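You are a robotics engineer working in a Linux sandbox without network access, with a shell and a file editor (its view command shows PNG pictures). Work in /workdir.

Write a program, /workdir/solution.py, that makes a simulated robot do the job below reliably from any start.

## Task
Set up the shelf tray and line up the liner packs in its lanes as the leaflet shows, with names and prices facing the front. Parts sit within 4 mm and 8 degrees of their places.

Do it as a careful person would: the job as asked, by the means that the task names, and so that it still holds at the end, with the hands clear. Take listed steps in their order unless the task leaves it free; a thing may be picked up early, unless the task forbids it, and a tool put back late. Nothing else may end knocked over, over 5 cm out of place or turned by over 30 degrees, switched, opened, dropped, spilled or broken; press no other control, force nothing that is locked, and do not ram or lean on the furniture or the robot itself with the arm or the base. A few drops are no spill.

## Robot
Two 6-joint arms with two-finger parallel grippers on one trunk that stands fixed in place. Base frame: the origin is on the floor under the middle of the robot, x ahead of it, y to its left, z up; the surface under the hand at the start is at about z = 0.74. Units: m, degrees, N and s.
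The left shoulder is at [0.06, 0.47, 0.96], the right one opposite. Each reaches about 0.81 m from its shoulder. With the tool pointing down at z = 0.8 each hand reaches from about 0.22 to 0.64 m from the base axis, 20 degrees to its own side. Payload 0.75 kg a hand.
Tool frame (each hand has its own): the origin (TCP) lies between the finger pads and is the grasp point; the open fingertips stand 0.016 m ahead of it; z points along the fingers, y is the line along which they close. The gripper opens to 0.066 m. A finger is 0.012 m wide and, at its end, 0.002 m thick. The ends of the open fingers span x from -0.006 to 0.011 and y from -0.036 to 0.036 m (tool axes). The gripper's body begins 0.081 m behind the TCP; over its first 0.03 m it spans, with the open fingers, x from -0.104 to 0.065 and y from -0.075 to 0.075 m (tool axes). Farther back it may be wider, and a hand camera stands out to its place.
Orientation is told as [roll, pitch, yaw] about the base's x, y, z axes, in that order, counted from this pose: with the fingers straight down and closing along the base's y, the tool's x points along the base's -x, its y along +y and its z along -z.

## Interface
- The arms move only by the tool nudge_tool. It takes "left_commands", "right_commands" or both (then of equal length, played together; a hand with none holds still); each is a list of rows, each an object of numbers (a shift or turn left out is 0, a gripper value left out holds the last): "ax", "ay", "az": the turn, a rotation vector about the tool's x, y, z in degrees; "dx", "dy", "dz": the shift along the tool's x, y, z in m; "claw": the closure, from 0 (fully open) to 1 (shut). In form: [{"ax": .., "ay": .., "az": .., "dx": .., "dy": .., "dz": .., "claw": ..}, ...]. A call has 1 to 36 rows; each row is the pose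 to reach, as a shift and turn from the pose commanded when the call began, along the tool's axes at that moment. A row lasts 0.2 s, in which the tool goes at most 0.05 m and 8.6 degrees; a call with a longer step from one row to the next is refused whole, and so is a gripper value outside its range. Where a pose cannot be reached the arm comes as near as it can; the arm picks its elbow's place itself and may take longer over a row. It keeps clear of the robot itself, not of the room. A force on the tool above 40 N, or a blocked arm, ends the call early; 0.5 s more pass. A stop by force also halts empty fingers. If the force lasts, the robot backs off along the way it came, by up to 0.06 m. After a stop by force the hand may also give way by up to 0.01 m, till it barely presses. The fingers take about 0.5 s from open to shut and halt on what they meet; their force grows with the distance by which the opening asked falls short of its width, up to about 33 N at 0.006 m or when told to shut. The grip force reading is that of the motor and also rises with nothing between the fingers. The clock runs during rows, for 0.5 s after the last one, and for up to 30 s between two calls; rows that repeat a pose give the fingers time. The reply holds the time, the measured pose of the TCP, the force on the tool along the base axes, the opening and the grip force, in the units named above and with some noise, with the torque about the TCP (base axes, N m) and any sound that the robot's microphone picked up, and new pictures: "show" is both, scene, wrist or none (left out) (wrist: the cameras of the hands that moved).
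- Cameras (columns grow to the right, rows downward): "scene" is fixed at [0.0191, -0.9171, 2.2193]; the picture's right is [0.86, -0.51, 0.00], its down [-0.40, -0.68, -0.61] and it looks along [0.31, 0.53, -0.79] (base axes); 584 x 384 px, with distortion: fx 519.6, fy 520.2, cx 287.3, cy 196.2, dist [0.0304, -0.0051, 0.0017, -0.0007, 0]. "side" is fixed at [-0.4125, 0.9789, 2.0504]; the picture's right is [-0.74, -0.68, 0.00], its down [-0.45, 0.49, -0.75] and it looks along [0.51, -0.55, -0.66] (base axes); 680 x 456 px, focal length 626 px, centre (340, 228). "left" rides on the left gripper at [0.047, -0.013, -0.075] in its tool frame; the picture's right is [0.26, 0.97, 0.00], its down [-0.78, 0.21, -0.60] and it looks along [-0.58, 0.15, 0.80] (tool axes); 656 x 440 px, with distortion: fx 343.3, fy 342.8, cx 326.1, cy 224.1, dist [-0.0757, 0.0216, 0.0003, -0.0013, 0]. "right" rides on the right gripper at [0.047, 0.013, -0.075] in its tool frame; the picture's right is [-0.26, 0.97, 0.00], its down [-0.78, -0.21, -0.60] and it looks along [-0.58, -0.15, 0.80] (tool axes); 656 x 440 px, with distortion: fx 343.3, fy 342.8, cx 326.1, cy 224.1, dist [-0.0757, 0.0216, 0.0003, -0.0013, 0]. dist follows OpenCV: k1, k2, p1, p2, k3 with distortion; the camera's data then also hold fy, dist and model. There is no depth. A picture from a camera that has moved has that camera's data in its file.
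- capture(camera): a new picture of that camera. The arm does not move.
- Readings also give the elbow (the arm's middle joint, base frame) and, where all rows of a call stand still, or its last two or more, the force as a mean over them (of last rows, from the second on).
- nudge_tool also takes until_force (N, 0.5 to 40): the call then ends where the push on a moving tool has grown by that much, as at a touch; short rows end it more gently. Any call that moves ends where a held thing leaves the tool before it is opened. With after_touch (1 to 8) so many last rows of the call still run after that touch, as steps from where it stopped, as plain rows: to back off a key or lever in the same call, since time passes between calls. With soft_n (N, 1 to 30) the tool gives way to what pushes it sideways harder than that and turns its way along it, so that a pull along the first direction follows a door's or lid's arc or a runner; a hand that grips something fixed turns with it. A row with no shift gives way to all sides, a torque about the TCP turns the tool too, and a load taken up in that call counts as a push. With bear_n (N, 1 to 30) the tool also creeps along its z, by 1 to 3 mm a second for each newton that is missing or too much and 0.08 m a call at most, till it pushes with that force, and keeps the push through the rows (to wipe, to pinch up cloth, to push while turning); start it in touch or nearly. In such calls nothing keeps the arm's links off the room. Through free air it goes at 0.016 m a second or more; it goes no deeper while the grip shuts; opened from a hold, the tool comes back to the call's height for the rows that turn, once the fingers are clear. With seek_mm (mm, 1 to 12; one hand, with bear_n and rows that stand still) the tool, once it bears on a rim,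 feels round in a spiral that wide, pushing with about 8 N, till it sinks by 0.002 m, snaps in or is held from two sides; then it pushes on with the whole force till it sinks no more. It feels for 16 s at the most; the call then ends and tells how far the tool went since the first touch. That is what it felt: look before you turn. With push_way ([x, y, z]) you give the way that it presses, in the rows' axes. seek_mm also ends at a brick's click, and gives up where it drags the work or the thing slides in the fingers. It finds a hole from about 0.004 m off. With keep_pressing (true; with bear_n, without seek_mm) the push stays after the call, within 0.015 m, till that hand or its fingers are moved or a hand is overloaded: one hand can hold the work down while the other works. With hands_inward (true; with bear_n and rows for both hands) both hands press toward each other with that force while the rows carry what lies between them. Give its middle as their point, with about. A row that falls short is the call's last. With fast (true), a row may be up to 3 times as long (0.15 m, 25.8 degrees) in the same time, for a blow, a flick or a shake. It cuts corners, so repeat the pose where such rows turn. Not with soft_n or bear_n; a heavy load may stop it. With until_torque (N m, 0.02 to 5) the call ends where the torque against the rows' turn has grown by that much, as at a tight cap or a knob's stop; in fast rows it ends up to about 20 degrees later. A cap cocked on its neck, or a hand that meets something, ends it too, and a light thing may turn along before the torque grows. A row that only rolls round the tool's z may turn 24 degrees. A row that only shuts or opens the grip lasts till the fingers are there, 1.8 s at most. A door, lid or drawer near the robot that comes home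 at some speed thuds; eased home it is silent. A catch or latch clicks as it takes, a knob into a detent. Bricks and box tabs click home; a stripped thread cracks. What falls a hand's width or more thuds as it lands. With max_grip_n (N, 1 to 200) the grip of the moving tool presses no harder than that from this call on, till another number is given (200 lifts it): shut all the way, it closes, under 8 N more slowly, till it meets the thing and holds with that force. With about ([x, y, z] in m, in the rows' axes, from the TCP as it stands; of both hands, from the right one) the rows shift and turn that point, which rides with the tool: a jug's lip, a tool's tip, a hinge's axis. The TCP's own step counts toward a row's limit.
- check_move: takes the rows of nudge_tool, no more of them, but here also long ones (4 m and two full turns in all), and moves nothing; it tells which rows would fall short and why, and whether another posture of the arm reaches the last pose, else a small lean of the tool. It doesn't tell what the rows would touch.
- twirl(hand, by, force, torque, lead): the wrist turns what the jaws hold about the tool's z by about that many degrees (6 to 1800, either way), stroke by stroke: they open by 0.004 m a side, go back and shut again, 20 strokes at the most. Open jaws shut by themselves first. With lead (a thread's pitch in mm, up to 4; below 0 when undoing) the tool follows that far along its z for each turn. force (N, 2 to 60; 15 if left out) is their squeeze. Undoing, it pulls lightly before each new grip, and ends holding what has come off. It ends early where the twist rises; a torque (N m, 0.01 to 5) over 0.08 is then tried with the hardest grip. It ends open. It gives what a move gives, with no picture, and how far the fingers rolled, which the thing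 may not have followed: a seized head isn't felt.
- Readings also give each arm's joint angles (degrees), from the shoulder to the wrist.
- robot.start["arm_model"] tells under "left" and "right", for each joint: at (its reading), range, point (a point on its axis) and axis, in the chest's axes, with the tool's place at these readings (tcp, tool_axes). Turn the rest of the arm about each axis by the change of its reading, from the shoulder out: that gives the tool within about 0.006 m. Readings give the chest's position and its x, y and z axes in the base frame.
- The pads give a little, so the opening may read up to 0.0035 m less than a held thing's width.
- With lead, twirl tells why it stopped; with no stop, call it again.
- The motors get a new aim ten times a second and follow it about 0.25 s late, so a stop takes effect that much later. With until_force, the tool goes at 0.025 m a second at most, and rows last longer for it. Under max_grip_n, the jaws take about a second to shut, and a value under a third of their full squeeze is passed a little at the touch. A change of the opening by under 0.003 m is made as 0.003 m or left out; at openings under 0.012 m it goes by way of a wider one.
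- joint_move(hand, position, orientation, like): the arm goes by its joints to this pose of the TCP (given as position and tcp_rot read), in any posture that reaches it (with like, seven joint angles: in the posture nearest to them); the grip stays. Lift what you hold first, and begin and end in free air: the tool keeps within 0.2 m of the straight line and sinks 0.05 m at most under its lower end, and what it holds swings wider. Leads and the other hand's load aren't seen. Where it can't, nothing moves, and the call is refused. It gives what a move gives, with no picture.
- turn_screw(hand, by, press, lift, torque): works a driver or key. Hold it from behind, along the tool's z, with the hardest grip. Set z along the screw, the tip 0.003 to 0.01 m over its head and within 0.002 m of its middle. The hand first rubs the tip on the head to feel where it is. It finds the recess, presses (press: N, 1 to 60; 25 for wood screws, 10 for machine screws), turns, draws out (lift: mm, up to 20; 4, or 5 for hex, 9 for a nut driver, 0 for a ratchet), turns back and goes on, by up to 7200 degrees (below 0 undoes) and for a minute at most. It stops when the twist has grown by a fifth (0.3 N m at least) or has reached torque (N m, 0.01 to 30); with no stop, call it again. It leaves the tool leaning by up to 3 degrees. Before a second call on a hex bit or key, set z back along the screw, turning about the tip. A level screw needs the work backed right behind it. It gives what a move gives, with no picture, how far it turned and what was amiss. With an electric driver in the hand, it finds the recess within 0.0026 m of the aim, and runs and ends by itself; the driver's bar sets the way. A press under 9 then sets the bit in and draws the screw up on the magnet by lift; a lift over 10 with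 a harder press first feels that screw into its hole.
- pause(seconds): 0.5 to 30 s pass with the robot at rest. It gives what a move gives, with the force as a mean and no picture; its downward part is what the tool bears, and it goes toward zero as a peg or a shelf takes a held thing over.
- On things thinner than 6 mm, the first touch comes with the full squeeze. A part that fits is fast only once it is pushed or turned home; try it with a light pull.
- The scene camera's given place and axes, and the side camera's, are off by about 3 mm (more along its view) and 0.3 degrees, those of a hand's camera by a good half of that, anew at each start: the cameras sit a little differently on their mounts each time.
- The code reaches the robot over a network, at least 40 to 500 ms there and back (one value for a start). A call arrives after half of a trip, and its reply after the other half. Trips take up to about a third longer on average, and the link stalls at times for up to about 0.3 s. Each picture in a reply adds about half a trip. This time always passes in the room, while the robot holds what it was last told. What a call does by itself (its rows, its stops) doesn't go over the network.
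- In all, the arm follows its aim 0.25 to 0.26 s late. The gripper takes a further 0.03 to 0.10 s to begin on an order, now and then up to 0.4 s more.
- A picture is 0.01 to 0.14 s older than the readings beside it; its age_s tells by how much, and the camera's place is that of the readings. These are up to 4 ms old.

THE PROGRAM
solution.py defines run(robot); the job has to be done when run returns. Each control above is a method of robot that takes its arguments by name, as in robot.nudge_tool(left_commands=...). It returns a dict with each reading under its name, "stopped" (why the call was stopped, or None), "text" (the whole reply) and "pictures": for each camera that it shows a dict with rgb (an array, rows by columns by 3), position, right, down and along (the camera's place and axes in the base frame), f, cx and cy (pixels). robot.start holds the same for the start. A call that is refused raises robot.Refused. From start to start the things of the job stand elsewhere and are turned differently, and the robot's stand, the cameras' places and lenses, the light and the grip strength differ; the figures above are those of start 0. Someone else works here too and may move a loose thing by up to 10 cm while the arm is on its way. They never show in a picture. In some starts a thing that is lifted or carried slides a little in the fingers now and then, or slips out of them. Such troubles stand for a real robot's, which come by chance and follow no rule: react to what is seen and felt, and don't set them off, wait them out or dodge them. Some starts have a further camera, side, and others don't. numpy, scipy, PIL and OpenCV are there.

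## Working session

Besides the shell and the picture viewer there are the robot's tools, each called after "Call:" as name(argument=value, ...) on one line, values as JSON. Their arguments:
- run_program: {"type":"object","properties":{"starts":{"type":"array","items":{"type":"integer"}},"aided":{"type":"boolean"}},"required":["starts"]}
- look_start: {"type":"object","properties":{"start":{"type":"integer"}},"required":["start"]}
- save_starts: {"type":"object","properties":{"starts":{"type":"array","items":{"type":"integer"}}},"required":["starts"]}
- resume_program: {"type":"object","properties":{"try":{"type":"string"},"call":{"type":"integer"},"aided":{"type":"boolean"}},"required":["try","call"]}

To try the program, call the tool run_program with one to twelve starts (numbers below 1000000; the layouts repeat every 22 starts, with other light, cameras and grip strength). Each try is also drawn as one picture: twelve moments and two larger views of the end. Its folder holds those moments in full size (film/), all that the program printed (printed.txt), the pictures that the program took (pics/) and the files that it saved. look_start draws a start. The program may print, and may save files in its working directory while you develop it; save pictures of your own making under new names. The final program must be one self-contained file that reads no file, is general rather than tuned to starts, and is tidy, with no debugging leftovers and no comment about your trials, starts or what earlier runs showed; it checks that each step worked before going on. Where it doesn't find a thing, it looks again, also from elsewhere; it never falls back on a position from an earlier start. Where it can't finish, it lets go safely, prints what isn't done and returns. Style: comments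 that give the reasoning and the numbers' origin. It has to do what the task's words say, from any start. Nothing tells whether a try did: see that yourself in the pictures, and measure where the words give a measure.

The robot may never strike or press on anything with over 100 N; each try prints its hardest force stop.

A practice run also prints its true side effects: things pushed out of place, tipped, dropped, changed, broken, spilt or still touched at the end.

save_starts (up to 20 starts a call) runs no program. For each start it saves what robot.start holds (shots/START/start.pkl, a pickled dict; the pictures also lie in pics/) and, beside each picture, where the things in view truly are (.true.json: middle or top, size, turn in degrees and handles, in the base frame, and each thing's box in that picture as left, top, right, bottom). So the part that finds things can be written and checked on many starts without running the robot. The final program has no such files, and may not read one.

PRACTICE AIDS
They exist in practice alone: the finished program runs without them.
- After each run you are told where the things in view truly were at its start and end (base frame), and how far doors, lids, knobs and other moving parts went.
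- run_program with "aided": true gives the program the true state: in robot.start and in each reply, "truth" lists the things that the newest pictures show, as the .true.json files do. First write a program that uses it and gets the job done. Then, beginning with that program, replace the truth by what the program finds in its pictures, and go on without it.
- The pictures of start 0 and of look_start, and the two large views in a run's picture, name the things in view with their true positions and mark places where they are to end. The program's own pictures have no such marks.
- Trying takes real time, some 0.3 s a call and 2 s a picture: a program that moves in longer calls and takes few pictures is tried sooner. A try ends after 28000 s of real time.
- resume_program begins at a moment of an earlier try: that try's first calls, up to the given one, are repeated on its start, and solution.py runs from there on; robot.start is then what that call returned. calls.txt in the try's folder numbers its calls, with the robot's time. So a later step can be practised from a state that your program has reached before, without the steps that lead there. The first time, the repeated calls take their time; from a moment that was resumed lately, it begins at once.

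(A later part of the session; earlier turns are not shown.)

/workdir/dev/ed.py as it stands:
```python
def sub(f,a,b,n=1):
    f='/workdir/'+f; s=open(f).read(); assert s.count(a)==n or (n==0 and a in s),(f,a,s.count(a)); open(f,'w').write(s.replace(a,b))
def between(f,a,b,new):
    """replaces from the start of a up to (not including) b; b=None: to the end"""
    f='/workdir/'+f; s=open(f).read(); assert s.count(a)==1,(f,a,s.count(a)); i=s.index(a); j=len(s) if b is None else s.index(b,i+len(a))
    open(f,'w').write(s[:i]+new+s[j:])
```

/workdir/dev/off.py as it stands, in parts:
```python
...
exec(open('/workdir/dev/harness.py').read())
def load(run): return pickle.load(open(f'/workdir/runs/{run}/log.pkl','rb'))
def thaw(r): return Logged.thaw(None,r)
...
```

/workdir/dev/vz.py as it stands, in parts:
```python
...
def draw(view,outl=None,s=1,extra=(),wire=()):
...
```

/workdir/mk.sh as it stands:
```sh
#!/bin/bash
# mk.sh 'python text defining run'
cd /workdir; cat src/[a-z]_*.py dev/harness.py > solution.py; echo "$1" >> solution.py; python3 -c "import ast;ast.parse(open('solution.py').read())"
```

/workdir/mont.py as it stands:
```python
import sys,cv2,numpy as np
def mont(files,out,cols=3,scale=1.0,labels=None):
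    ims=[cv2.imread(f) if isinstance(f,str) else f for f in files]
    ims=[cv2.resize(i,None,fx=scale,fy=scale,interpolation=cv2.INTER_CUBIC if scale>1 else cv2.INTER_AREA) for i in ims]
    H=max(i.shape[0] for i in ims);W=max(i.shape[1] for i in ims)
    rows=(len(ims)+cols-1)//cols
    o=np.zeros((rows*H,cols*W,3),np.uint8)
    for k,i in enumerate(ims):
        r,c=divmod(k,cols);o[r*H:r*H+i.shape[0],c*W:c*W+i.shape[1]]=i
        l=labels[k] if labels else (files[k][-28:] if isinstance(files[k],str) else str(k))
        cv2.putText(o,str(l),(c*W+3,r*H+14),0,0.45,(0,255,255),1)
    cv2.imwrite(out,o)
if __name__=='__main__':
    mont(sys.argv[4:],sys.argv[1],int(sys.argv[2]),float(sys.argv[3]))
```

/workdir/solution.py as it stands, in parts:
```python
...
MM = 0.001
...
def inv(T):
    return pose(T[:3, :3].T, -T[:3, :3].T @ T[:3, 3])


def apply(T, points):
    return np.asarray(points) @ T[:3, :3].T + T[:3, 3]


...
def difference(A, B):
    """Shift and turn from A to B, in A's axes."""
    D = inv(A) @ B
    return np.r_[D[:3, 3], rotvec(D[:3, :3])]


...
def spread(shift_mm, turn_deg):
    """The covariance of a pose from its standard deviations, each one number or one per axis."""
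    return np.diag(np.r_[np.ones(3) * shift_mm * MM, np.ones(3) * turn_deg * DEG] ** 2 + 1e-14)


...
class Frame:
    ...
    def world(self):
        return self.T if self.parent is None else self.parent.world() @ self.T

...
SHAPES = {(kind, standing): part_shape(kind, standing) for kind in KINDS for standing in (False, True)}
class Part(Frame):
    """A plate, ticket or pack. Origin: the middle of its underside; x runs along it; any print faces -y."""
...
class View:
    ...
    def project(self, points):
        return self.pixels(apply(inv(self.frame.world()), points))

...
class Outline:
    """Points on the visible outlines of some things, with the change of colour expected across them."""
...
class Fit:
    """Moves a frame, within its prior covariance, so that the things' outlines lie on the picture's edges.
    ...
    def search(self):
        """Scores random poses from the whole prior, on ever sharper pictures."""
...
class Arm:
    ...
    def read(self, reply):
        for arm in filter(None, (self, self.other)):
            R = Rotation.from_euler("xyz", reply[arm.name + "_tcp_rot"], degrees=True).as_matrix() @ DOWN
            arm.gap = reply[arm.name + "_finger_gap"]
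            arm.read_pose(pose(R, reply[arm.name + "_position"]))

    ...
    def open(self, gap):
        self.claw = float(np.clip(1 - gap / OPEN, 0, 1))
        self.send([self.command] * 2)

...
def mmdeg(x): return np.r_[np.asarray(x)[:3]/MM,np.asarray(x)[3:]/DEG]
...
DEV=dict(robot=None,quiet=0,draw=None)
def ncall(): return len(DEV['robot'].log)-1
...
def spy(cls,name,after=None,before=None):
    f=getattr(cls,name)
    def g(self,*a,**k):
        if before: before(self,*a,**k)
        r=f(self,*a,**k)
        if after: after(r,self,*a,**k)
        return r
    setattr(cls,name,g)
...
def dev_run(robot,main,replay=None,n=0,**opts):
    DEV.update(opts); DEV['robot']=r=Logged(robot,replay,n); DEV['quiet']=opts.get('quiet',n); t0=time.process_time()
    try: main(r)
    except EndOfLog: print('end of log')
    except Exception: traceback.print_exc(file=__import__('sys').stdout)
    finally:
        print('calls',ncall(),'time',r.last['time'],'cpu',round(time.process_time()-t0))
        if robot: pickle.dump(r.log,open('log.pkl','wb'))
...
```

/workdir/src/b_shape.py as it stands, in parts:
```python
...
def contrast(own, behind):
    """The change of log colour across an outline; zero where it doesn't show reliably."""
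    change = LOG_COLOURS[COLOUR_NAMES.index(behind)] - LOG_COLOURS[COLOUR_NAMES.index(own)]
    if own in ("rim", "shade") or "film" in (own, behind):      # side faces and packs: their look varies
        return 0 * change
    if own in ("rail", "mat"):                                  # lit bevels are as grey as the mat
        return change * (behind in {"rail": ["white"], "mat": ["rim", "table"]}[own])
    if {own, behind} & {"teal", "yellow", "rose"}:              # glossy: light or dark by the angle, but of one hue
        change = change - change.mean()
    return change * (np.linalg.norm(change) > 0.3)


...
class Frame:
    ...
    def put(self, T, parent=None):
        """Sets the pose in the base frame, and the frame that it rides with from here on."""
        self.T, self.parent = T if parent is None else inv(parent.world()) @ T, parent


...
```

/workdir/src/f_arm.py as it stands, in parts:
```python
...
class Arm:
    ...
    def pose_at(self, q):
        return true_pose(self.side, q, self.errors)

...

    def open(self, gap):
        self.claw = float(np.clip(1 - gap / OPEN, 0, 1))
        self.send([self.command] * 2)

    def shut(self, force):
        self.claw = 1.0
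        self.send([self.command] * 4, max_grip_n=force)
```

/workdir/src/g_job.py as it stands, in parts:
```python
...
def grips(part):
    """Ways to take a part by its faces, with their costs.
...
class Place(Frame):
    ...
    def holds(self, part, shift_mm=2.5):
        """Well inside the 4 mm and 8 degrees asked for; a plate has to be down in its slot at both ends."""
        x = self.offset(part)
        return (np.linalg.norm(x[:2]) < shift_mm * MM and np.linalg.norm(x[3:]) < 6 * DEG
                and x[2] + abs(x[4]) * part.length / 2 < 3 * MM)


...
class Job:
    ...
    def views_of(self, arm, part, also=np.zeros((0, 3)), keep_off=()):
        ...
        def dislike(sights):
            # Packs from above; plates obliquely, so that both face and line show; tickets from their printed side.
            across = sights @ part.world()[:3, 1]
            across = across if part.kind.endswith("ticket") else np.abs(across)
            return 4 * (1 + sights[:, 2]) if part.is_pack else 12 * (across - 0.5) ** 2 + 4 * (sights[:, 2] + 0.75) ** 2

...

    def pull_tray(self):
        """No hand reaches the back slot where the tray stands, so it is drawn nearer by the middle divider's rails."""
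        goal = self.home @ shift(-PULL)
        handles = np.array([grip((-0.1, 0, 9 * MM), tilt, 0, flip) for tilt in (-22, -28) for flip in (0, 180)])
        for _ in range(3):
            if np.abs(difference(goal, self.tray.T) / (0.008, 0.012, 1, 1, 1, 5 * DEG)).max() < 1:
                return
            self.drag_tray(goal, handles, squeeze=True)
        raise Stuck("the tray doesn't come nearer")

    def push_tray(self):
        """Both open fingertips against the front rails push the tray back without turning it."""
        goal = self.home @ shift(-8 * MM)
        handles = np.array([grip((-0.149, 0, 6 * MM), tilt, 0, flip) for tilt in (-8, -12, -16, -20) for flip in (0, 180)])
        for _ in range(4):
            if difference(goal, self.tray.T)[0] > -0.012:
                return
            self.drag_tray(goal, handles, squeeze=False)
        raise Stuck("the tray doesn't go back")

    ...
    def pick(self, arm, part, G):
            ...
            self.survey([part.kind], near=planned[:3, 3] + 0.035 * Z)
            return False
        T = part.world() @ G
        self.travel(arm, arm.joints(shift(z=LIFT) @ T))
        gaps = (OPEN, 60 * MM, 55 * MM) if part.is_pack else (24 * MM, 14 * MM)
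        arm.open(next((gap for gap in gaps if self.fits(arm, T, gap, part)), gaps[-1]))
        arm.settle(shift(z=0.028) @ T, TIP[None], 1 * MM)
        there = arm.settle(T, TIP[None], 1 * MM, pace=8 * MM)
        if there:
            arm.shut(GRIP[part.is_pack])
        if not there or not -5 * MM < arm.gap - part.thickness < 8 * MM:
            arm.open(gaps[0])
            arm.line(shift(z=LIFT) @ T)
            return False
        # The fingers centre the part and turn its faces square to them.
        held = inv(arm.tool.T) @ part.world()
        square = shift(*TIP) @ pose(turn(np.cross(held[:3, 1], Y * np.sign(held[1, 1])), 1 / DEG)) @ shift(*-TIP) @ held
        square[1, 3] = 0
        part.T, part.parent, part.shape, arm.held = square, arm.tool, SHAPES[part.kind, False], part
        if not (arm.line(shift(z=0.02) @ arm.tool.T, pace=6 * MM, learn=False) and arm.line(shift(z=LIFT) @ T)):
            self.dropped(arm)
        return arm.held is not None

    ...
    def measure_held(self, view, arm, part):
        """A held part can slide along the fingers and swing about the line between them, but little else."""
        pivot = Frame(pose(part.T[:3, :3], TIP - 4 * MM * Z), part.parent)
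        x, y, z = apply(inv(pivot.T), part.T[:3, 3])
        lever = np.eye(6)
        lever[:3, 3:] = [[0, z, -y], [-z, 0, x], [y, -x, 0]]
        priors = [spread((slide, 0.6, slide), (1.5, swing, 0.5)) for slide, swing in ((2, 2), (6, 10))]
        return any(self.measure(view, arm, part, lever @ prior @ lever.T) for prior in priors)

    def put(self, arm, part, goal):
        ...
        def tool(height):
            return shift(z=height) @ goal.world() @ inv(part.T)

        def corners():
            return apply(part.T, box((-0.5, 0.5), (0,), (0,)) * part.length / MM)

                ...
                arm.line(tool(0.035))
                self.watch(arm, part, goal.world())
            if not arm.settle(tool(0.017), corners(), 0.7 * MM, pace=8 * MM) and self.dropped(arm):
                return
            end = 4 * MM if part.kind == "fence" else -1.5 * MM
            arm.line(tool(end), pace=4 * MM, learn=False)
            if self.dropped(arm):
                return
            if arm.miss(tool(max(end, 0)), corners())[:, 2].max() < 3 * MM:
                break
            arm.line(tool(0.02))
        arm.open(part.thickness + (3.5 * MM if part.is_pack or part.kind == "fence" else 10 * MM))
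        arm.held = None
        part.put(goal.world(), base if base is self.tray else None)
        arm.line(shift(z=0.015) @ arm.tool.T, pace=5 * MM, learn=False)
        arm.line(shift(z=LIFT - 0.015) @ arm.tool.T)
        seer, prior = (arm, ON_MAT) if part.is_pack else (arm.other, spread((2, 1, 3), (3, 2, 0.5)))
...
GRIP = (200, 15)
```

```bash
cd /workdir && grep -v "^\[[0-9]*\]    measure" runs/015_start0/printed.txt | head -120 | cut -c1-150
```

```text
[43] calibrated right [ 0.7 -0.6  0.3 -2.4 -2.  -3. ] [-15.2   8.5   0.4] mount [ 2.2 -0.9  0.9  0.1 -0.   0. ]
[75] survey -> 15 missing []
[96] tray off goal by [ 1.6 -0.2  0.2 -0.1  0.  -0.1]
[96] pick R back plate[579,-257,748,1] tip [-28.8   0.   46. ] tilt 0 lean 0 cam 0.0
[99]     fit back plate ok 0.80 n=79 moved [-0.2 -0.5 -0.   0.1 -0.  -0.7] sd [0.3 1.  0.2 1.  0.1 0.3]
[102]       line r z 74 miss [-0.1  0.2  0.8] [-0.1 -0.   0.2] F [0.2, 0.2, -0.6]
[103]       line r z 46 miss [ 0.1 -0.1  1. ] [-0.  -0.2  0.2] F [-14.5, -6.2, -1.9]
[105]       line r z 67 miss [ 0.2  0.2 -2.9] [-0.1  0.2 -0.1] F [19.5, 7.6, -1.9]
[106]       line r z 131 miss [-0.2 -1.9 -1.2] [-0.3  0.1 -0.1] F [6.0, 1.6, -1.1]
[106]   picked True gap 1.9
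[106]  put at [-122.     0.     5.5] tip [-28.1   0.   47.3] tilt 0 lean -0 cam -0.0
[108]       line r z 88 miss [-0.1  0.3 -0.5] [-0.1  0.2 -0.1] F [-0.9, -1.6, -2.9]
[111]     fit tray ok 0.98 n=197 moved [-0.2 -0.2 -0.2 -0.  -0.  -0. ] sd [0.1 0.2 0.2 0.1 0.1 0.1]
[111]     fit back plate ok 0.75 n=40 moved [ 0.  -0.5 -1.9 -0.4  2.  -0.1] sd [1.2 1.1 1.3 1.1 1.  0.3]
[112]       line r z 71 miss [-1.2 -1.  -2.9] [-0.2  0.1  0.2] F [-3.5, -6.2, -3.9]
[113]       line r z 71 miss [-0.1  0.7  1.2] [-0.1  0.1  0.1] F [6.0, 10.4, 0.3]
[114]       line r z 71 miss [-0.4 -0.3 -0.7] [-0.2 -0.   0.1] F [-3.6, -8.5, -3.4]
[115]       line r z 71 miss [ 0.1 -0.4 -0.4] [-0.1 -0.   0.1] F [-1.6, -3.0, -1.9]
[116]       line r z 52 miss [1.2 0.8 2.1] [ 0.  -0.2  0.1] F [2.7, 4.6, 0.3]
[118]       line r z 69 miss [-0.  -0.8 -0.2] [-0.1 -0.   0. ] F [-1.0, -3.4, -2.0]
[119]       line r z 139 miss [ 0.2 -0.1 -0.3] [-0.  -0.1 -0.1] F [-7.5, -13.5, -5.6]
[120]     fit tray ok 0.98 n=188 moved [ 0.2 -0.1 -0.2 -0.  -0.   0. ] sd [0.1 0.2 0.2 0.1 0.1 0.1]
[120]     fit back plate ok 0.97 n=56 moved [-0.3 -0.2  0.8  0.  -0.6  0.2] sd [1.1 0.9 1.6 1.3 0.5 0.3]
[120] pick L back plate[299,56,754,90] tip [57.6  0.  46. ] tilt -30 lean 0 cam 0.5
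[123]     fit back plate ok 0.94 n=94 moved [ 0.5 -0.5  0.  -0.7  0.  -0.5] sd [0.4 1.3 0.2 1.1 0.1 0.2]
[126]       line l z 80 miss [1.  0.3 0.9] [-0.1 -0.2  0.2] F [-4.8, 2.9, -1.1]
[127]       line l z 80 miss [-0.8  0.3 -0.2] [ 0.1  0.  -0.2] F [-3.8, 3.0, -1.5]
[128]       line l z 52 miss [ 0.2 -0.3  0.7] [ 0.  -0.1  0.1] F [0.3, -1.2, -1.6]
[130]       line l z 73 miss [-0.4 -0.8 -0.7] [ 0.1 -0.1 -0.3] F [1.1, -1.9, -3.5]
[131]       line l z 137 miss [ 0.2  0.6 -0.6] [0.1 0.2 0.1] F [2.5, -1.5, -0.7]
[131]   picked True gap 1.9
[131]  put at [137.9  -0.    5.5] tip [56.7 -0.  47. ] tilt -30 lean 0 cam 0.5
[133]       line l z 87 miss [ 0.2 -0.5 -0.6] [-0.1  0.1  0.1] F [14.5, -6.7, -0.1]
[136]     fit tray ok 0.88 n=295 moved [-0.6  0.2 -0.1  0.   0.  -0. ] sd [0.1 0.2 0.2 0.1 0.1 0.1]
[136]     fit back plate ok 0.99 n=99 moved [-1.4 -1.2  3.3 -0.9  0.7  0. ] sd [0.7 0.7 0.9 0.4 0.5 0.4]
[137]       line l z 66 miss [-0.5  0.7  0. ] [-0.  -0.  -0.1] F [-6.3, 3.4, -2.0]
[138]       line l z 66 miss [-0.1  0.6 -1.2] [ 0.  -0.   0.1] F [6.6, -3.4, -1.8]
[139]       line l z 48 miss [-0.3 -0.3  5. ] [-0.2  0.3  0.1] F [-11.1, 7.3, 2.5]
[140]       line l z 69 miss [ 0.2 -1.2  0.7] [ 0.1 -0.1 -0.2] F [-0.1, -0.2, -2.0]
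[141]       line l z 84 miss [ 2.  -0.9  0.1] [-0.  -0.2  0. ] F [20.1, -8.3, -1.0]
[143]     fit tray ok 0.88 n=293 moved [ 0.4  0.2  0.1  0.   0.  -0. ] sd [0.1 0.2 0.2 0.1 0.1 0.1]
[143]     fit back plate ok 0.98 n=98 moved [ 0.4 -0.1 -0.1 -0.1 -0.3 -0.1] sd [0.6 0.7 0.9 0.4 0.6 0.4]
[144]       line l z 66 miss [-0.5  0.1 -2.1] [ 0.1  0.  -0.3] F [3.0, -1.4, -1.0]
[145]       line l z 66 miss [-0.2  0.2 -2.4] [0.1 0.  0. ] F [0.2, -0.3, -2.3]
[146]       line l z 66 miss [-0.5  0.5 -2.7] [ 0.1 -0.1 -0.1] F [22.1, -11.1, -0.3]
[147]       line l z 66 miss [ 0.6  0.  -0.4] [ 0.  -0.2 -0.1] F [21.5, -11.0, -2.0]
[148]       line l z 66 miss [ 0.6  0.  -0.3] [ 0.  -0.2 -0.1] F [-6.0, 2.7, -1.9]
[149]       line l z 48 miss [-0.5 -1.4  5.2] [-0.2  0.1 -0.1] F [-16.2, 7.9, 0.1]
[150]       line l z 69 miss [ 1.1 -0.2  0.8] [-0.1 -0.3  0.1] F [15.4, -7.3, -0.4]
[151]       line l z 84 miss [ 0.2 -0.2 -0.5] [ 0.1  0.  -0.1] F [-8.8, 3.8, -3.9]
[153]     fit tray ok 0.88 n=287 moved [-0.2 -0.  -0.1  0.   0.   0. ] sd [0.1 0.2 0.2 0.1 0.1 0.1]
[153]     fit back plate ok 0.97 n=99 moved [ 0.  -0.1 -0.2 -0.  -0.2 -0.1] sd [0.6 0.7 0.9 0.4 0.5 0.4]
[154]       line l z 66 miss [ 0.4 -0.3 -1.1] [ 0.  -0.  -0.1] F [21.3, -11.0, -1.1]
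[155]       line l z 48 miss [-0.2 -0.6  5.2] [-0.3  0.  -0.1] F [-14.2, 7.6, 1.7]
[156]       line l z 69 miss [-0.5  0.4 -1.5] [ 0.1 -0.1 -0.2] F [23.0, -12.1, -1.2]
[157]       line l z 84 miss [ 0.6 -0.4  0.7] [-0.1 -0.2  0.2] F [3.2, -1.1, -1.7]
[159]     fit tray ok 0.89 n=309 moved [-0.1  0.1 -0.   0.   0.   0. ] sd [0.1 0.2 0.2 0.1 0.1 0.1]
[159]     fit back plate ok 0.98 n=99 moved [ 0.4  0.  -0.4  0.1 -0.2 -0. ] sd [0.6 0.7 0.9 0.4 0.5 0.4]
[160]       line l z 66 miss [ 0.1  0.7 -1.1] [0.2 0.2 0. ] F [-13.4, 7.1, -2.8]
[161]       line l z 66 miss [ 0.4  0.5 -0.7] [ 0.1  0.1 -0. ] F [9.4, -3.9, -1.8]
[162]       line l z 48 miss [ 0.4 -0.9  5. ] [-0.6  0.2  0. ] F [5.9, -2.1, 2.6]
[163]       line l z 69 miss [ 0.1 -0.4 -0.8] [-0.2 -0.1 -0.1] F [22.3, -11.2, -1.9]
[165]       line l z 83 miss [-0.2  0.1 -3.1] [0.1 0.1 0.1] F [23.9, -12.4, -1.0]
[166]       line l z 150 miss [ 0.5 -0.2  2.2] [-0.1 -0.2  0. ] F [6.7, -3.0, 1.8]
[167]     fit tray ok 0.91 n=299 moved [ 0.5 -0.3  0.   0.   0.  -0. ] sd [0.1 0.2 0.2 0.1 0.1 0.1]
[167]     fit back plate ok 0.98 n=58 moved [ 0.7 -0.1  1.5  1.7  0.  -0. ] sd [0.7 0.9 1.7 1.4 0.6 0.4]
[167] DONE back plate [ 0.7 -0.1  1.5  1.7  0.  -0. ] t 499.7
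[167] pick R divider[579,-154,748,0] tip [ 0.  0. 22.] tilt 18 lean -0 cam 0.3
[170]     fit divider ok 1.00 n=94 moved [ 0.1 -0.2  0.  -0.4 -0.   0. ] sd [0.3 0.7 0.2 1.  0.1 0.1]
[173]       line r z 50 miss [0.1 0.5 0.5] [ 0.1  0.1 -0.1] F [-11.7, -7.8, -2.4]
[174]       line r z 22 miss [-0.4  0.2  0.9] [0.  0.  0.2] F [1.1, 1.0, -1.4]
[176]       line r z 43 miss [1.3 0.8 0.7] [ 0.  -0.3 -0.1] F [3.2, 1.8, -2.5]
[177]       line r z 107 miss [-0.1  0.6 -1.4] [-0.1 -0.2  0. ] F [14.1, 9.0, 0.7]
[177]   picked True gap 1.9
[177]  put at [  8.  -88.4   5.5] tip [ 0.  -0.  23.1] tilt 18 lean -0 cam 0.3
[179]       line r z 63 miss [-0.5  1.1  0.3] [0.1 0.1 0.1] F [0.9, 1.9, -2.3]
[182]     fit tray ok 0.96 n=276 moved [ 0.6  0.6  0.2 -0.  -0.1  0. ] sd [0.1 0.1 0.2 0.1 0.1 0.1]
[182]     fit divider ok 0.98 n=81 moved [ 1.  -0.8  1.2 -1.2 -0.1  0.1] sd [1.1 0.5 0.5 0.6 0.4 0.4]
[183]       line r z 44 miss [-0.8  0.8  0.8] [ 0.1  0.1 -0. ] F [-3.4, -3.4, -1.4]
[184]       line r z 44 miss [-0.4 -0.2 -0.4] [-0.1  0.1 -0.1] F [-2.2, -3.2, -3.1]
[185]       line r z 26 miss [0.8 0.6 2.6] [ 0.  -0.2  0.2] F [10.0, 12.2, 2.9]
[187]       line r z 44 miss [-0.3  0.3 -1.2] [-0.   0.1  0. ] F [-1.7, -1.9, -2.7]
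[188]       line r z 112 miss [ 0.2 -0.3 -0.8] [-0.1  0.  -0.2] F [1.6, 2.3, -2.2]
[189]     fit tray ok 0.92 n=216 moved [ 0.1 -0.3  0.1 -0.  -0.   0.1] sd [0.1 0.1 0.2 0.1 0.1 0.1]
[189]     fit divider ok 1.00 n=114 moved [ 0.8 -0.2  0.7  3.9 -0.1  0.1] sd [0.6 0.7 0.7 0.6 0.3 0.4]
[189] pick L divider[430,-32,754,0] tip [-36.8   0.   22. ] tilt 36 lean -0 cam 0.6
[193]     fit divider ok 1.00 n=141 moved [-0.1  0.1  0.  -0.4  0.  -0. ] sd [0.3 0.2 0.2 0.2 0.1 0.1]
[197]       line l z 56 miss [-0.2  0.4 -0.1] [ 0.2  0.2 -0.1] F [-4.9, 14.4, -1.1]
[198]       line l z 28 miss [ 0.9 -1.4  0.4] [-0.2  0.1 -0.1] F [1.1, -1.8, -1.5]
[199]       line l z 28 miss [ 0.2 -0.4 -0.7] [-0.  0. -0.] F [2.4, -6.2, -1.5]
[201]       line l z 48 miss [-0.2  0.  -0.7] [0.2 0.  0.1] F [-0.9, 4.1, -2.9]
[202]       line l z 113 miss [ 0.6 -0.5  1.1] [-0.1 -0.1 -0.1] F [-0.3, 1.4, -2.1]
[202]   picked True gap 1.9
[202]  put at [ 7.9 88.4  5.5] tip [-38.4   0.   21.7] tilt 36 lean 0 cam 0.6
[204]       line l z 62 miss [ 0.2 -0.4  1.1] [-0.2  0.1 -0.2] F [1.9, -1.5, -1.5]
[207]     fit tray ok 0.91 n=334 moved [-1.6  0.1 -0.2 -0.   0.   0. ] sd [0.1 0.1 0.2 0.1 0.1 0.1]
[207]     fit divider ok 0.80 n=45 moved [-0.   0.8  1.8  1.4  0.1  0. ] sd [2.  0.8 0.6 1.1 0.5 0.5]
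[208]       line l z 42 miss [ 0.7  0.8 -0.3] [ 0.1 -0.1  0.3] F [1.4, -3.8, -2.0]
[209]       line l z 42 miss [ 0.3 -0.9  0.3] [-0.  -0.  -0.3] F [-0.5, 2.6, -2.1]
[210]       line l z 42 miss [ 0.  -1.   0.2] [-0.2  0.1  0.1] F [0.7, 1.1, -2.0]
[211]       line l z 42 miss [-1.2  0.4 -0.2] [ 0.3  0.3 -0.3] F [-2.3, 2.5, -2.4]
[212]       line l z 42 miss [-0.8  0.4 -0.1] [ 0.2  0.2 -0. ] F [-1.4, 2.4, -2.9]
[213]       line l z 24 miss [ 2.2 -2.5  6.1] [-0.7 -0.5 -0.2] F [0.9, -2.9, 0.4]
[214]       line l z 45 miss [-0.2 -0.5  0.3] [-0.1 -0.2  0.1] F [0.8, -0.8, -2.2]
[215]       line l z 60 miss [-0.5 -0.4  0.4] [-0.2  0.1 -0.3] F [-1.0, -0.8, -2.5]
[217]     fit tray ok 0.92 n=349 moved [ 0.2  0.1 -0.3 -0.   0.  -0. ] sd [0.1 0.1 0.2 0.1 0.1 0. ]
[217]     fit divider ok 0.74 n=45 moved [ 0.5  0.4  0.7  0.6 -1.3  0.1] sd [2.  0.7 0.6 1.  0.5 0.5]
[218]       line l z 42 miss [-0.7  0.   0.5] [ 0.1  0.1 -0.2] F [1.0, -0.8, -2.4]
[219]       line l z 42 miss [ 0.4 -0.1  0.5] [-0.1 -0.2 -0.1] F [3.9, -4.3, -2.6]
[220]       line l z 24 miss [ 2.2 -2.4  5.1] [-0.4 -0.5 -0.3] F [1.2, -2.7, -0.8]
[221]       line l z 45 miss [-0.7  0.2 -0.1] [-0.  -0.1  0.2] F [-0.1, 1.6, -0.7]
[222]       line l z 60 miss [-0.2  0.2  0.9] [-0.2 -0.1 -0. ] F [0.9, -0.1, -1.6]
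[224]     fit tray ok 0.93 n=347 moved [-0.2 -0.   0.1 -0.  -0.   0. ] sd [0.1 0.1 0.2 0.1 0.1 0. ]
[224]     fit divider ok 0.74 n=45 moved [ 0.1  0.2  0.2  0.4 -0.6  0. ] sd [2.  0.7 0.6 0.9 0.4 0.5]
[225]       line l z 42 miss [-0.   0.1  0.4] [-0.   0.2  0.1] F [-0.4, 2.8, -1.1]
[226]       line l z 24 miss [ 1.9 -2.4  5.6] [-0.4 -0.4 -0.1] F [1.0, -2.7, 1.3]
[227]       line l z 45 miss [0.9 0.5 0.7] [ 0.1 -0.3  0.1] F [2.9, -4.1, -1.2]
[228]       line l z 60 miss [-0.5  0.3  0.1] [ 0.2  0.2 -0. ] F [-1.8, 4.5, -1.6]
[230]     fit tray ok 0.92 n=353 moved [ 0.2  0.2 -0.  -0.   0.  -0. ] sd [0.1 0.1 0.2 0.1 0.1 0. ]
[230]     fit divider ok 0.80 n=51 moved [ 0.   0.3  0.7  0.5 -0.6  0. ] sd [1.9 0.7 0.6 0.9 0.4 0.5]
```

```bash
cd /workdir/runs/015_start0/fits && python3 ../../../mont.py ../../../v/a.png 3 1 0099*back* 0111*back* 0136*back* 0167*back* 0170*div* 0182*div* 0189*div* 0207*div* 0238*div*
```

```text
(no output)
```

View /workdir/v/a.png

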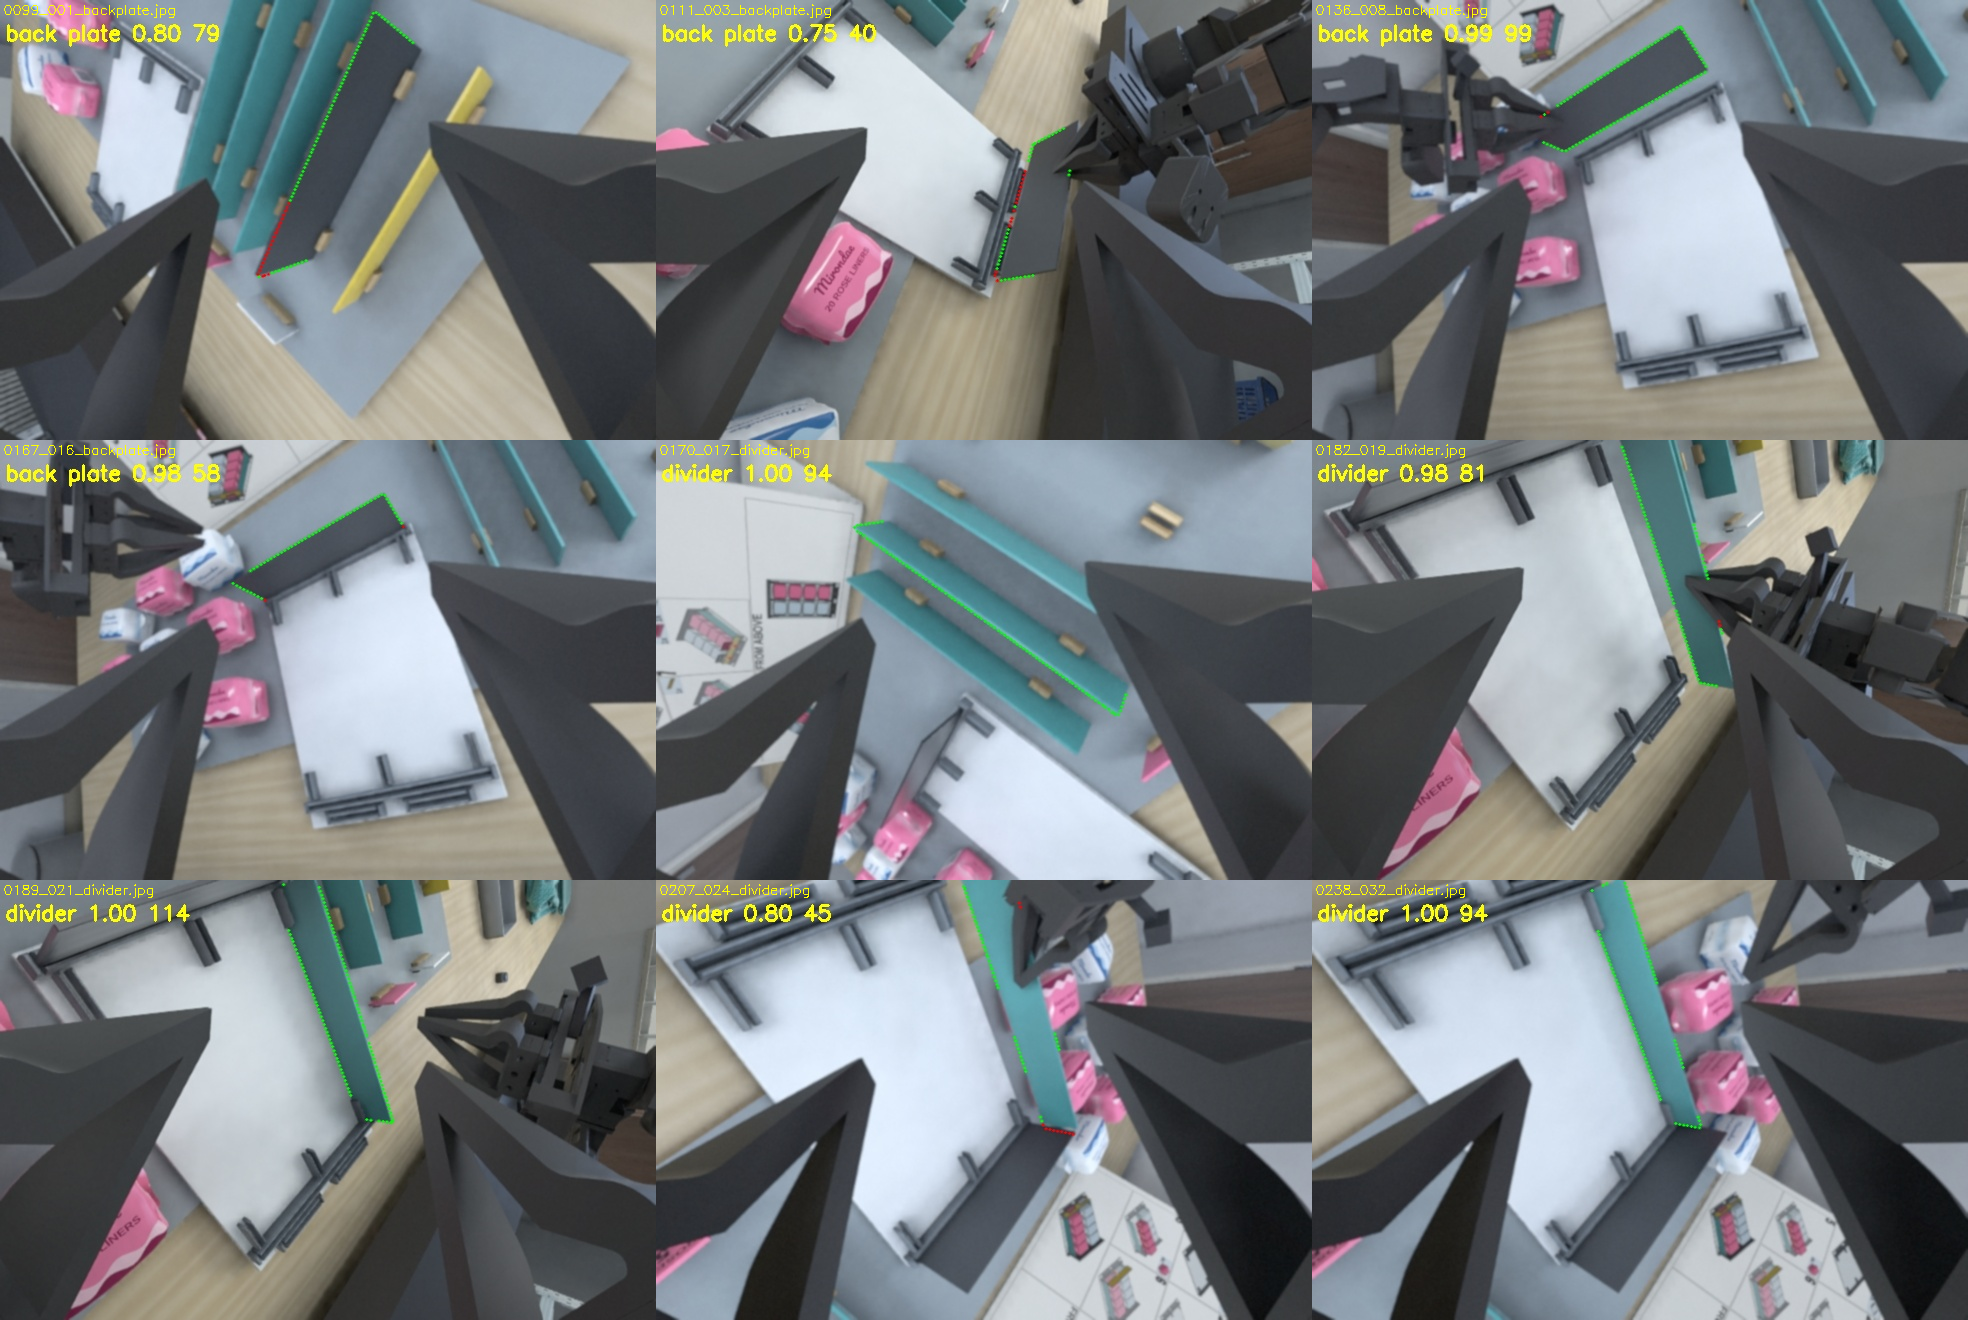

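```bash
cd /workdir && cat > dev/grab.py <<'E'
# grab.py RUN CALL: replays solution.py's main offline and pickles the fits made right after that call
import sys,pickle
run,call=sys.argv[1],int(sys.argv[2])
exec(open('/workdir/solution.py').read().split('def run(robot)')[0])
import os; os.makedirs('/tmp/off',exist_ok=True); os.chdir('/tmp/off')
got=[]; calls=set(map(int,sys.argv[2:])); run=sys.argv[1]
def keep(self,view,things,scene,frame,prior,least=.6):
    if ncall() in calls: got.append(('fit',ncall(),pickle.dumps((view,things,scene,frame,prior,least))))
spy(Fit,'__init__',before=keep)
_fp=fit_print
def fit_print(view,pack,scene,prior,**k):
    if ncall() in calls: got.append(('print',ncall(),pickle.dumps((view,pack,scene,prior))))
    return _fp(view,pack,scene,prior,**k)
dev_run(None,main,replay=run,n=max(calls))
pickle.dump(got,open('/tmp/got.pkl','wb')); print([(a,b) for a,b,_ in got])
E
python3 dev/grab.py 015_start0 111 136 182 207 217 224 230| tail -2
cat > dev/t38.py <<'E'
exec(open('/workdir/dev/off.py').read())
ims=[];DEV['robot']=type('R',(),{'log':[0]})
for kind,k,b in pickle.load(open('/tmp/got.pkl','rb')):
    view,things,scene,frame,prior,least=pickle.loads(b)
    if not isinstance(things[0],Part): continue
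    f=Fit.__new__(Fit); f.view,f.frame,f.start,f.root=view,frame,frame.T,np.linalg.cholesky(prior); f.outline=Outline(view,things,scene); f.search()
    print(k,'search',mmdeg(difference(f.start,frame.T)),end=' '); frame.T=f.start
    f=Fit(view,things,scene,frame,prior,least); print(f.share.round(2),f.count,mmdeg(f.moved))
    if k in(207,217):
        u,v=view.project(apply(frame.world(),[.1225,0,.02])); im=draw(view,f.outline,s=5); ims.append(cv2.getRectSubPix(im,(500,500),(5*u,5*v)))
mont(ims,'v/a.png',3)
E
python3 dev/t38.py
```

```text
calls 230 time 665.1 cpu 48
[('fit', 111), ('fit', 111), ('fit', 136), ('fit', 136), ('fit', 182), ('fit', 182), ('fit', 207), ('fit', 207), ('fit', 217), ('fit', 217), ('fit', 224), ('fit', 224), ('fit', 230), ('fit', 230)]
111 search [ 1.4 -1.5 -3.  -1.3 -0.  -0.1] 0.75 40 [ 0.  -0.5 -1.9 -0.4  2.  -0.1]
136 search [-1.3 -1.5  3.3 -1.4  1.  -0.1] 0.99 99 [-1.4 -1.2  3.3 -0.9  0.7  0. ]
182 search [ 1.2 -1.   1.2 -1.3  0.1  0. ] 0.98 81 [ 1.  -0.8  1.2 -1.2 -0.1  0.1]
207 search [-2.6  1.   1.6  0.6  0.5  0.4] 0.8 45 [-0.   0.8  1.8  1.4  0.1  0. ]
217 search [-2.7  0.8  0.2  0.  -0.7  0.6] 0.74 45 [ 0.5  0.4  0.7  0.6 -1.3  0.1]
224 search [-2.7  0.9 -0.3  0.7 -0.3  0.4] 0.74 45 [ 0.1  0.2  0.2  0.4 -0.6  0. ]
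230 search [-2.3  0.9  0.2  0.8 -0.1  0.4] 0.8 51 [ 0.   0.3  0.7  0.5 -0.6  0. ]
```

View /workdir/v/a.png

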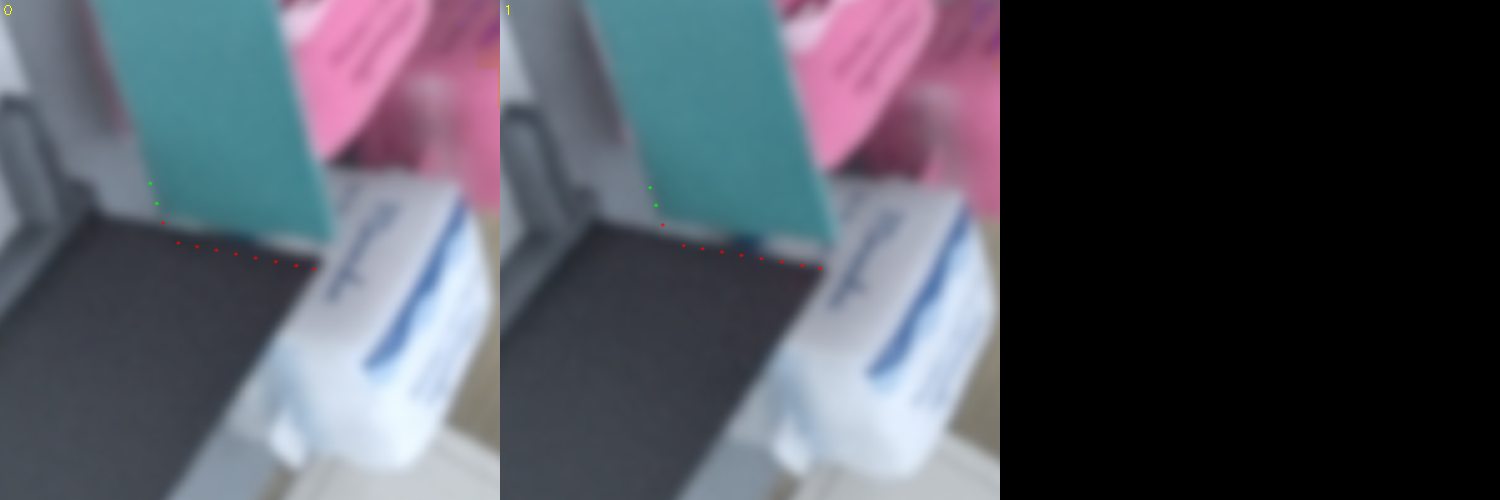

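```bash
cd /workdir && cat >> dev/harness.py <<'E'
ARM_STATE='errors doubt mount bias drag claw command command_known q gap'.split()
def checkpoint(job):
    if any(a.held for a in job.arms): return
    d=dict(arms=[{k:getattr(a,k) for k in ARM_STATE} for a in job.arms],tray=job.tray.T,mat=job.mat.world(),home=job.home,
           parts=[(p.kind,p.world(),p.parent is job.tray,p.shape is SHAPES[p.kind,True]) for p in job.parts],
           places=[job.parts.index(p.part) if p.part else None for p in job.places])
    os.makedirs('states',exist_ok=True); pickle.dump(d,open(f'states/{ncall()}.pkl','wb'))
def restore(r,run,n):
    """The job as it stood after call n of a try."""
    job=Job(r); d=pickle.load(open(f'/workdir/runs/{run}/states/{n}.pkl','rb'))
    r.log=pickle.load(open(f'/workdir/runs/{run}/log.pkl','rb'))[:n+1]
    for a,s in zip(job.arms,d['arms']): a.__dict__.update(s); a.tool.T=a.pose_at(a.q)
    job.tray.T,job.home=d['tray'],d['home']; job.mat.put(d['mat'])
    for kind,T,inside,standing in d['parts']:
        p=Part(kind,T,standing); p.put(T,job.tray if inside else None); job.parts.append(p)
    for p,k in zip(job.places,d['places']): p.part=None if k is None else job.parts[k]
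    return job
for _n in ('fill','pull_tray','push_tray','prepare'): spy(Job,_n,lambda r,s,*a: checkpoint(s))
E
./mk.sh '
def main(r):
    job=Job(r); job.prepare(); save_cal(job); job.pull_tray()
    for place in job.places[:2]: job.fill(place)
import os; os.chdir("/workdir/runs/015_start0"); dev_run(None,main,replay="015_start0",n=238)'; python3 solution.py; ls runs/015_start0/states
cat > /tmp/e.py <<'E'
exec(open('/workdir/dev/ed.py').read())
between('src/b_shape.py','    if own in ("rim", "shade") or','    if own in ("rail", "mat")','''    if own in ("rim", "shade", "film"):                         # side faces and packs: their look varies
        return 0 * change
    if behind == "film" and own not in ("teal", "yellow", "black"):
        return 0 * change
''')
sub('src/g_job.py','''        if there:
            arm.shut(GRIP[part.is_pack])
        if not there or not -5 * MM < arm.gap - part.thickness < 8 * MM:''','''        held = inv(arm.tool.T) @ part.world()
        if there:
            arm.shut(GRIP[part.is_pack])
        if not (there and arm.grips(part)):''')
sub('src/g_job.py','''        held = inv(arm.tool.T) @ part.world()
        square =''','''        square =''')
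sub('src/f_arm.py','''    def open(self, gap):''','''    def grips(self, part):
        """Whether the opening fits the part: a 3 mm plate reads 1.9 mm, and empty fingers 0."""
        return max(part.thickness - 8 * MM, 0.8 * MM) < self.gap < part.thickness + 8 * MM

    def open(self, gap):''')
sub('src/g_job.py','''x[2] + abs(x[4]) * part.length / 2 < 3 * MM)''','''x[2] + abs(x[4]) * part.length / 2 < 5 * MM)''')
sub('src/g_job.py','12 * (across - 0.5) ** 2','16 * (across - 0.45) ** 2')
sub('src/g_job.py','spread((slide, 0.6, slide), (1.5, swing, 0.5))','spread((slide, 0.9, slide), (1.2, swing, 0.5))')
sub('src/g_job.py','''corners())[:, 2].max() < 3 * MM:''','''corners())[:, 2].max() < 6.5 * MM:''')
E
python3 /tmp/e.py; python3 dev/t38.py
./mk.sh '
def main(r):
    job=restore(r,"015_start0",238)
    for place in job.places[2:4]: job.fill(place)
    DEV.update(fits=1,more=1,lines=1,draw=save_fit)
    for place in job.places[4:6]: job.fill(place)
def run(robot): dev_run(robot,main,replay="015_start0",n=0)'
```

```text
[238] DONE divider [-0.1  0.2  1.4  0.  -0.2 -0. ] t 681.5
calls 238 time 681.5 cpu 53
167.pkl
238.pkl
75.pkl
96.pkl
111 search [ 1.4 -1.5 -3.  -1.3 -0.  -0.1] 0.75 40 [ 0.  -0.5 -1.9 -0.4  2.  -0.1]
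136 search [-1.3 -1.5  3.3 -1.4  1.1 -0.1] 0.97 100 [-1.4 -1.2  3.4 -0.9  0.7  0. ]
182 search [ 1.2 -1.   1.2 -1.3  0.1  0. ] 0.98 82 [ 1.  -0.8  1.2 -1.2 -0.1  0.1]
207 search [-1.7  1.2  1.5  1.3  0.4  0.4] 0.88 102 [-0.1  1.5  1.4  2.5  0.1  0.1]
217 search [-2.5  1.   0.2  0.8 -0.7  0.6] 0.85 104 [ 0.3  0.8  0.3  1.5 -1.3  0.2]
224 search [-2.9  0.9 -0.2  0.4 -0.2  0.6] 0.86 105 [ 0.1  0.6 -0.   1.2 -0.6  0.1]
230 search [-2.4  0.8  0.4  0.4 -0.3  0.5] 0.9 111 [ 0.   0.5  0.6  0.9 -0.6  0.1]
```

Call:
resume_program(try="015_start0", call=238, aided=true)

```text
start 0: the program ran to its end; ended at 1241 s after 244 calls; force stops 0; side effects: none; picture: runs/016_start0/film.png
truly, at the start (base frame, m): lane divider middle [0.588, -0.11, 0.769], turned -90.0 degrees; lane divider middle [0.588, -0.16, 0.769], turned -90.0 degrees; lane divider middle [0.588, -0.21, 0.769], turned -90.0 degrees; tall back plate middle [0.588, -0.263, 0.783], turned 0.0 degrees; low front fence middle [0.588, -0.32, 0.767], turned 0.0 degrees; plain liner pack middle [0.641, 0.423, 0.778], turned -109.0 degrees; plain liner pack middle [0.658, 0.215, 0.778], turned -86.0 degrees; plain liner pack middle [0.553, 0.32, 0.778], turned -90.0 degrees; plain liner pack middle [0.434, 0.328, 0.778], turned 33.0 degrees; price ticket middle [0.418, -0.26, 0.766], turned -90.0 degrees; rose liner pack middle [0.658, 0.32, 0.778], turned -96.0 degrees; rose liner pack middle [0.553, 0.425, 0.778], turned -92.0 degrees; rose liner pack middle [0.553, 0.215, 0.778], turned -91.0 degrees; rose liner pack middle [0.448, 0.215, 0.778], turned -96.0 degrees; price ticket middle [0.418, -0.15, 0.766], turned -90.0 degrees; shelf tray middle [0.55, 0.05, 0.757], turned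 -90.0 degrees
truly, at the end (base frame, m): lane divider middle [0.437, 0.051, 0.775], turned -90.0 degrees; lane divider middle [0.438, 0.14, 0.775], turned -90.0 degrees; lane divider middle [0.436, -0.039, 0.775], turned -90.0 degrees; tall back plate middle [0.598, 0.046, 0.759], turned 90.0 degrees; low front fence middle [0.588, -0.32, 0.767], turned 0.0 degrees; plain liner pack middle [0.641, 0.423, 0.778], turned -109.0 degrees; plain liner pack middle [0.658, 0.215, 0.778], turned -86.0 degrees; plain liner pack middle [0.534, 0.097, 0.784], turned -88.0 degrees; plain liner pack middle [0.434, 0.328, 0.778], turned 33.0 degrees; price ticket middle [0.418, -0.26, 0.766], turned -90.0 degrees; rose liner pack middle [0.658, 0.32, 0.778], turned -96.0 degrees; rose liner pack middle [0.553, 0.425, 0.778], turned -92.0 degrees; rose liner pack middle [0.553, 0.215, 0.778], turned -91.0 degrees; rose liner pack middle [0.448, 0.215, 0.778], turned -96.0 degrees; price ticket middle [0.418, -0.15, 0.766], turned -90.0 degrees; grey kit board middle [0.553, 0.05, 0.75], turned -90.0 degrees
,-90] held true-est [11.3 -5.8  1. ] yaw -90.0 tilt 2
[458]       line l z 121 miss [ 0.3 -0.2  0.6] [-0.  -0.1 -0.1] F [10.3, -6.7, 0.3]
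[459]       line l z 72 miss [ 0.4  0.5 -2.2] [0.2 0.1 0.1] F [11.6, -7.2, -1.4]
[460]    measure l True plain pack[516,98,767,-90] held true-est [14.3 -4.4  3.4] yaw -90.0 tilt 6
[461]       line l z 74 miss [ 0.7 -0.8 -0.3] [-0.  -0.1  0. ] F [4.4, -2.6, -3.3]
[462]       line l z 74 miss [ 1.   0.6 -0.3] [-0.1 -0.   0. ] F [10.5, -6.6, -1.6]
[463]       line l z 74 miss [ 1.3 -0.   0.7] [-0.1 -0.3  0.1] F [2.7, -0.9, -2.1]
[464]       line l z 74 miss [1.3 0.3 0.7] [-0.  -0.3  0.1] F [4.1, -2.8, -1.8]
[465]       line l z 74 miss [-0.5  0.7  0.5] [ 0.1  0.3 -0. ] F [-11.9, 7.8, -2.3]
[466]       line l z 56 miss [-0.5 -1.1  1.6] [-0.4  0.1 -0.1] F [5.3, -3.4, 1.1]
[468]       line l z 72 miss [0.5 0.  1.1] [-0.  -0.2 -0.2] F [8.9, -7.0, -1.0]
[469]       line l z 143 miss [-0.4  0.5 -0. ] [ 0.1 -0.  -0.2] F [1.8, -2.0, -1.4]
[471]     fit tray ok 1.00 n=64 moved [-0.3  0.5  0.3 -0.   0.  -0. ] sd [0.2 0.4 0.3 0.1 0.1 0.2]
[471]    measure l True plain pack[523,101,754,-90]  true-est [ 8.6 -5.7  0.6] yaw -90.0 tilt 0
[471] pick L plain pack[523,101,754,-90] tip [ 0.  0. 49.] tilt 24 lean -0 cam 0.4
[474]    measure l True plain pack[523,101,754,-90]  true-est [ 8.4 -5.7  0.7] yaw -90.0 tilt 0
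[477]       line l z 83 miss [-1.   0.8 -0.8] [ 0.1  0.1 -0.1] F [-14.4, 10.4, -3.8]
[478]       line l z 83 miss [ 0.1 -0.5  0.8] [-0.2 -0.1 -0.1] F [6.7, -4.2, -0.3]
[479]       line l z 55 miss [0.2 0.  0. ] [0.  0.1 0. ] F [-10.0, 6.3, -1.5]
[481]       line l z 75 miss [-0.1 -0.7 -1.5] [-0.1 -0.1 -0.3] F [19.3, -11.6, 0.0]
  !! call 482 stopped: stopped in row 6 (left hand): the held thing left the tool; the commanded pose is now the measured one
[482]       line l z 140 miss [ 0.6  0.1 -5.3] [ 0.1 -0.1 -0.1] F [-6.4, 3.7, -2.5]
[482]   picked False gap 24.7
Traceback (most recent call last):
  File "solution.py", line 1600, in dev_run
    try: main(r)
         ~~~~^^^
  File "solution.py", line 1640, in main
    for place in job.places[4:6]: job.fill(place)
                                  ~~~~~~~~^^^^^^^
  File "solution.py", line 1575, in g
    r=f(self,*a,**k)
  File "solution.py", line 1575, in g
    r=f(self,*a,**k)
  File "solution.py", line 1518, in fill
    raise Stuck(f"the {place.kind} doesn't come to sit in its place")
<run_path>.Stuck: the plain pack doesn't come to sit in its place
calls 482 time 1241.2 cpu 13
```

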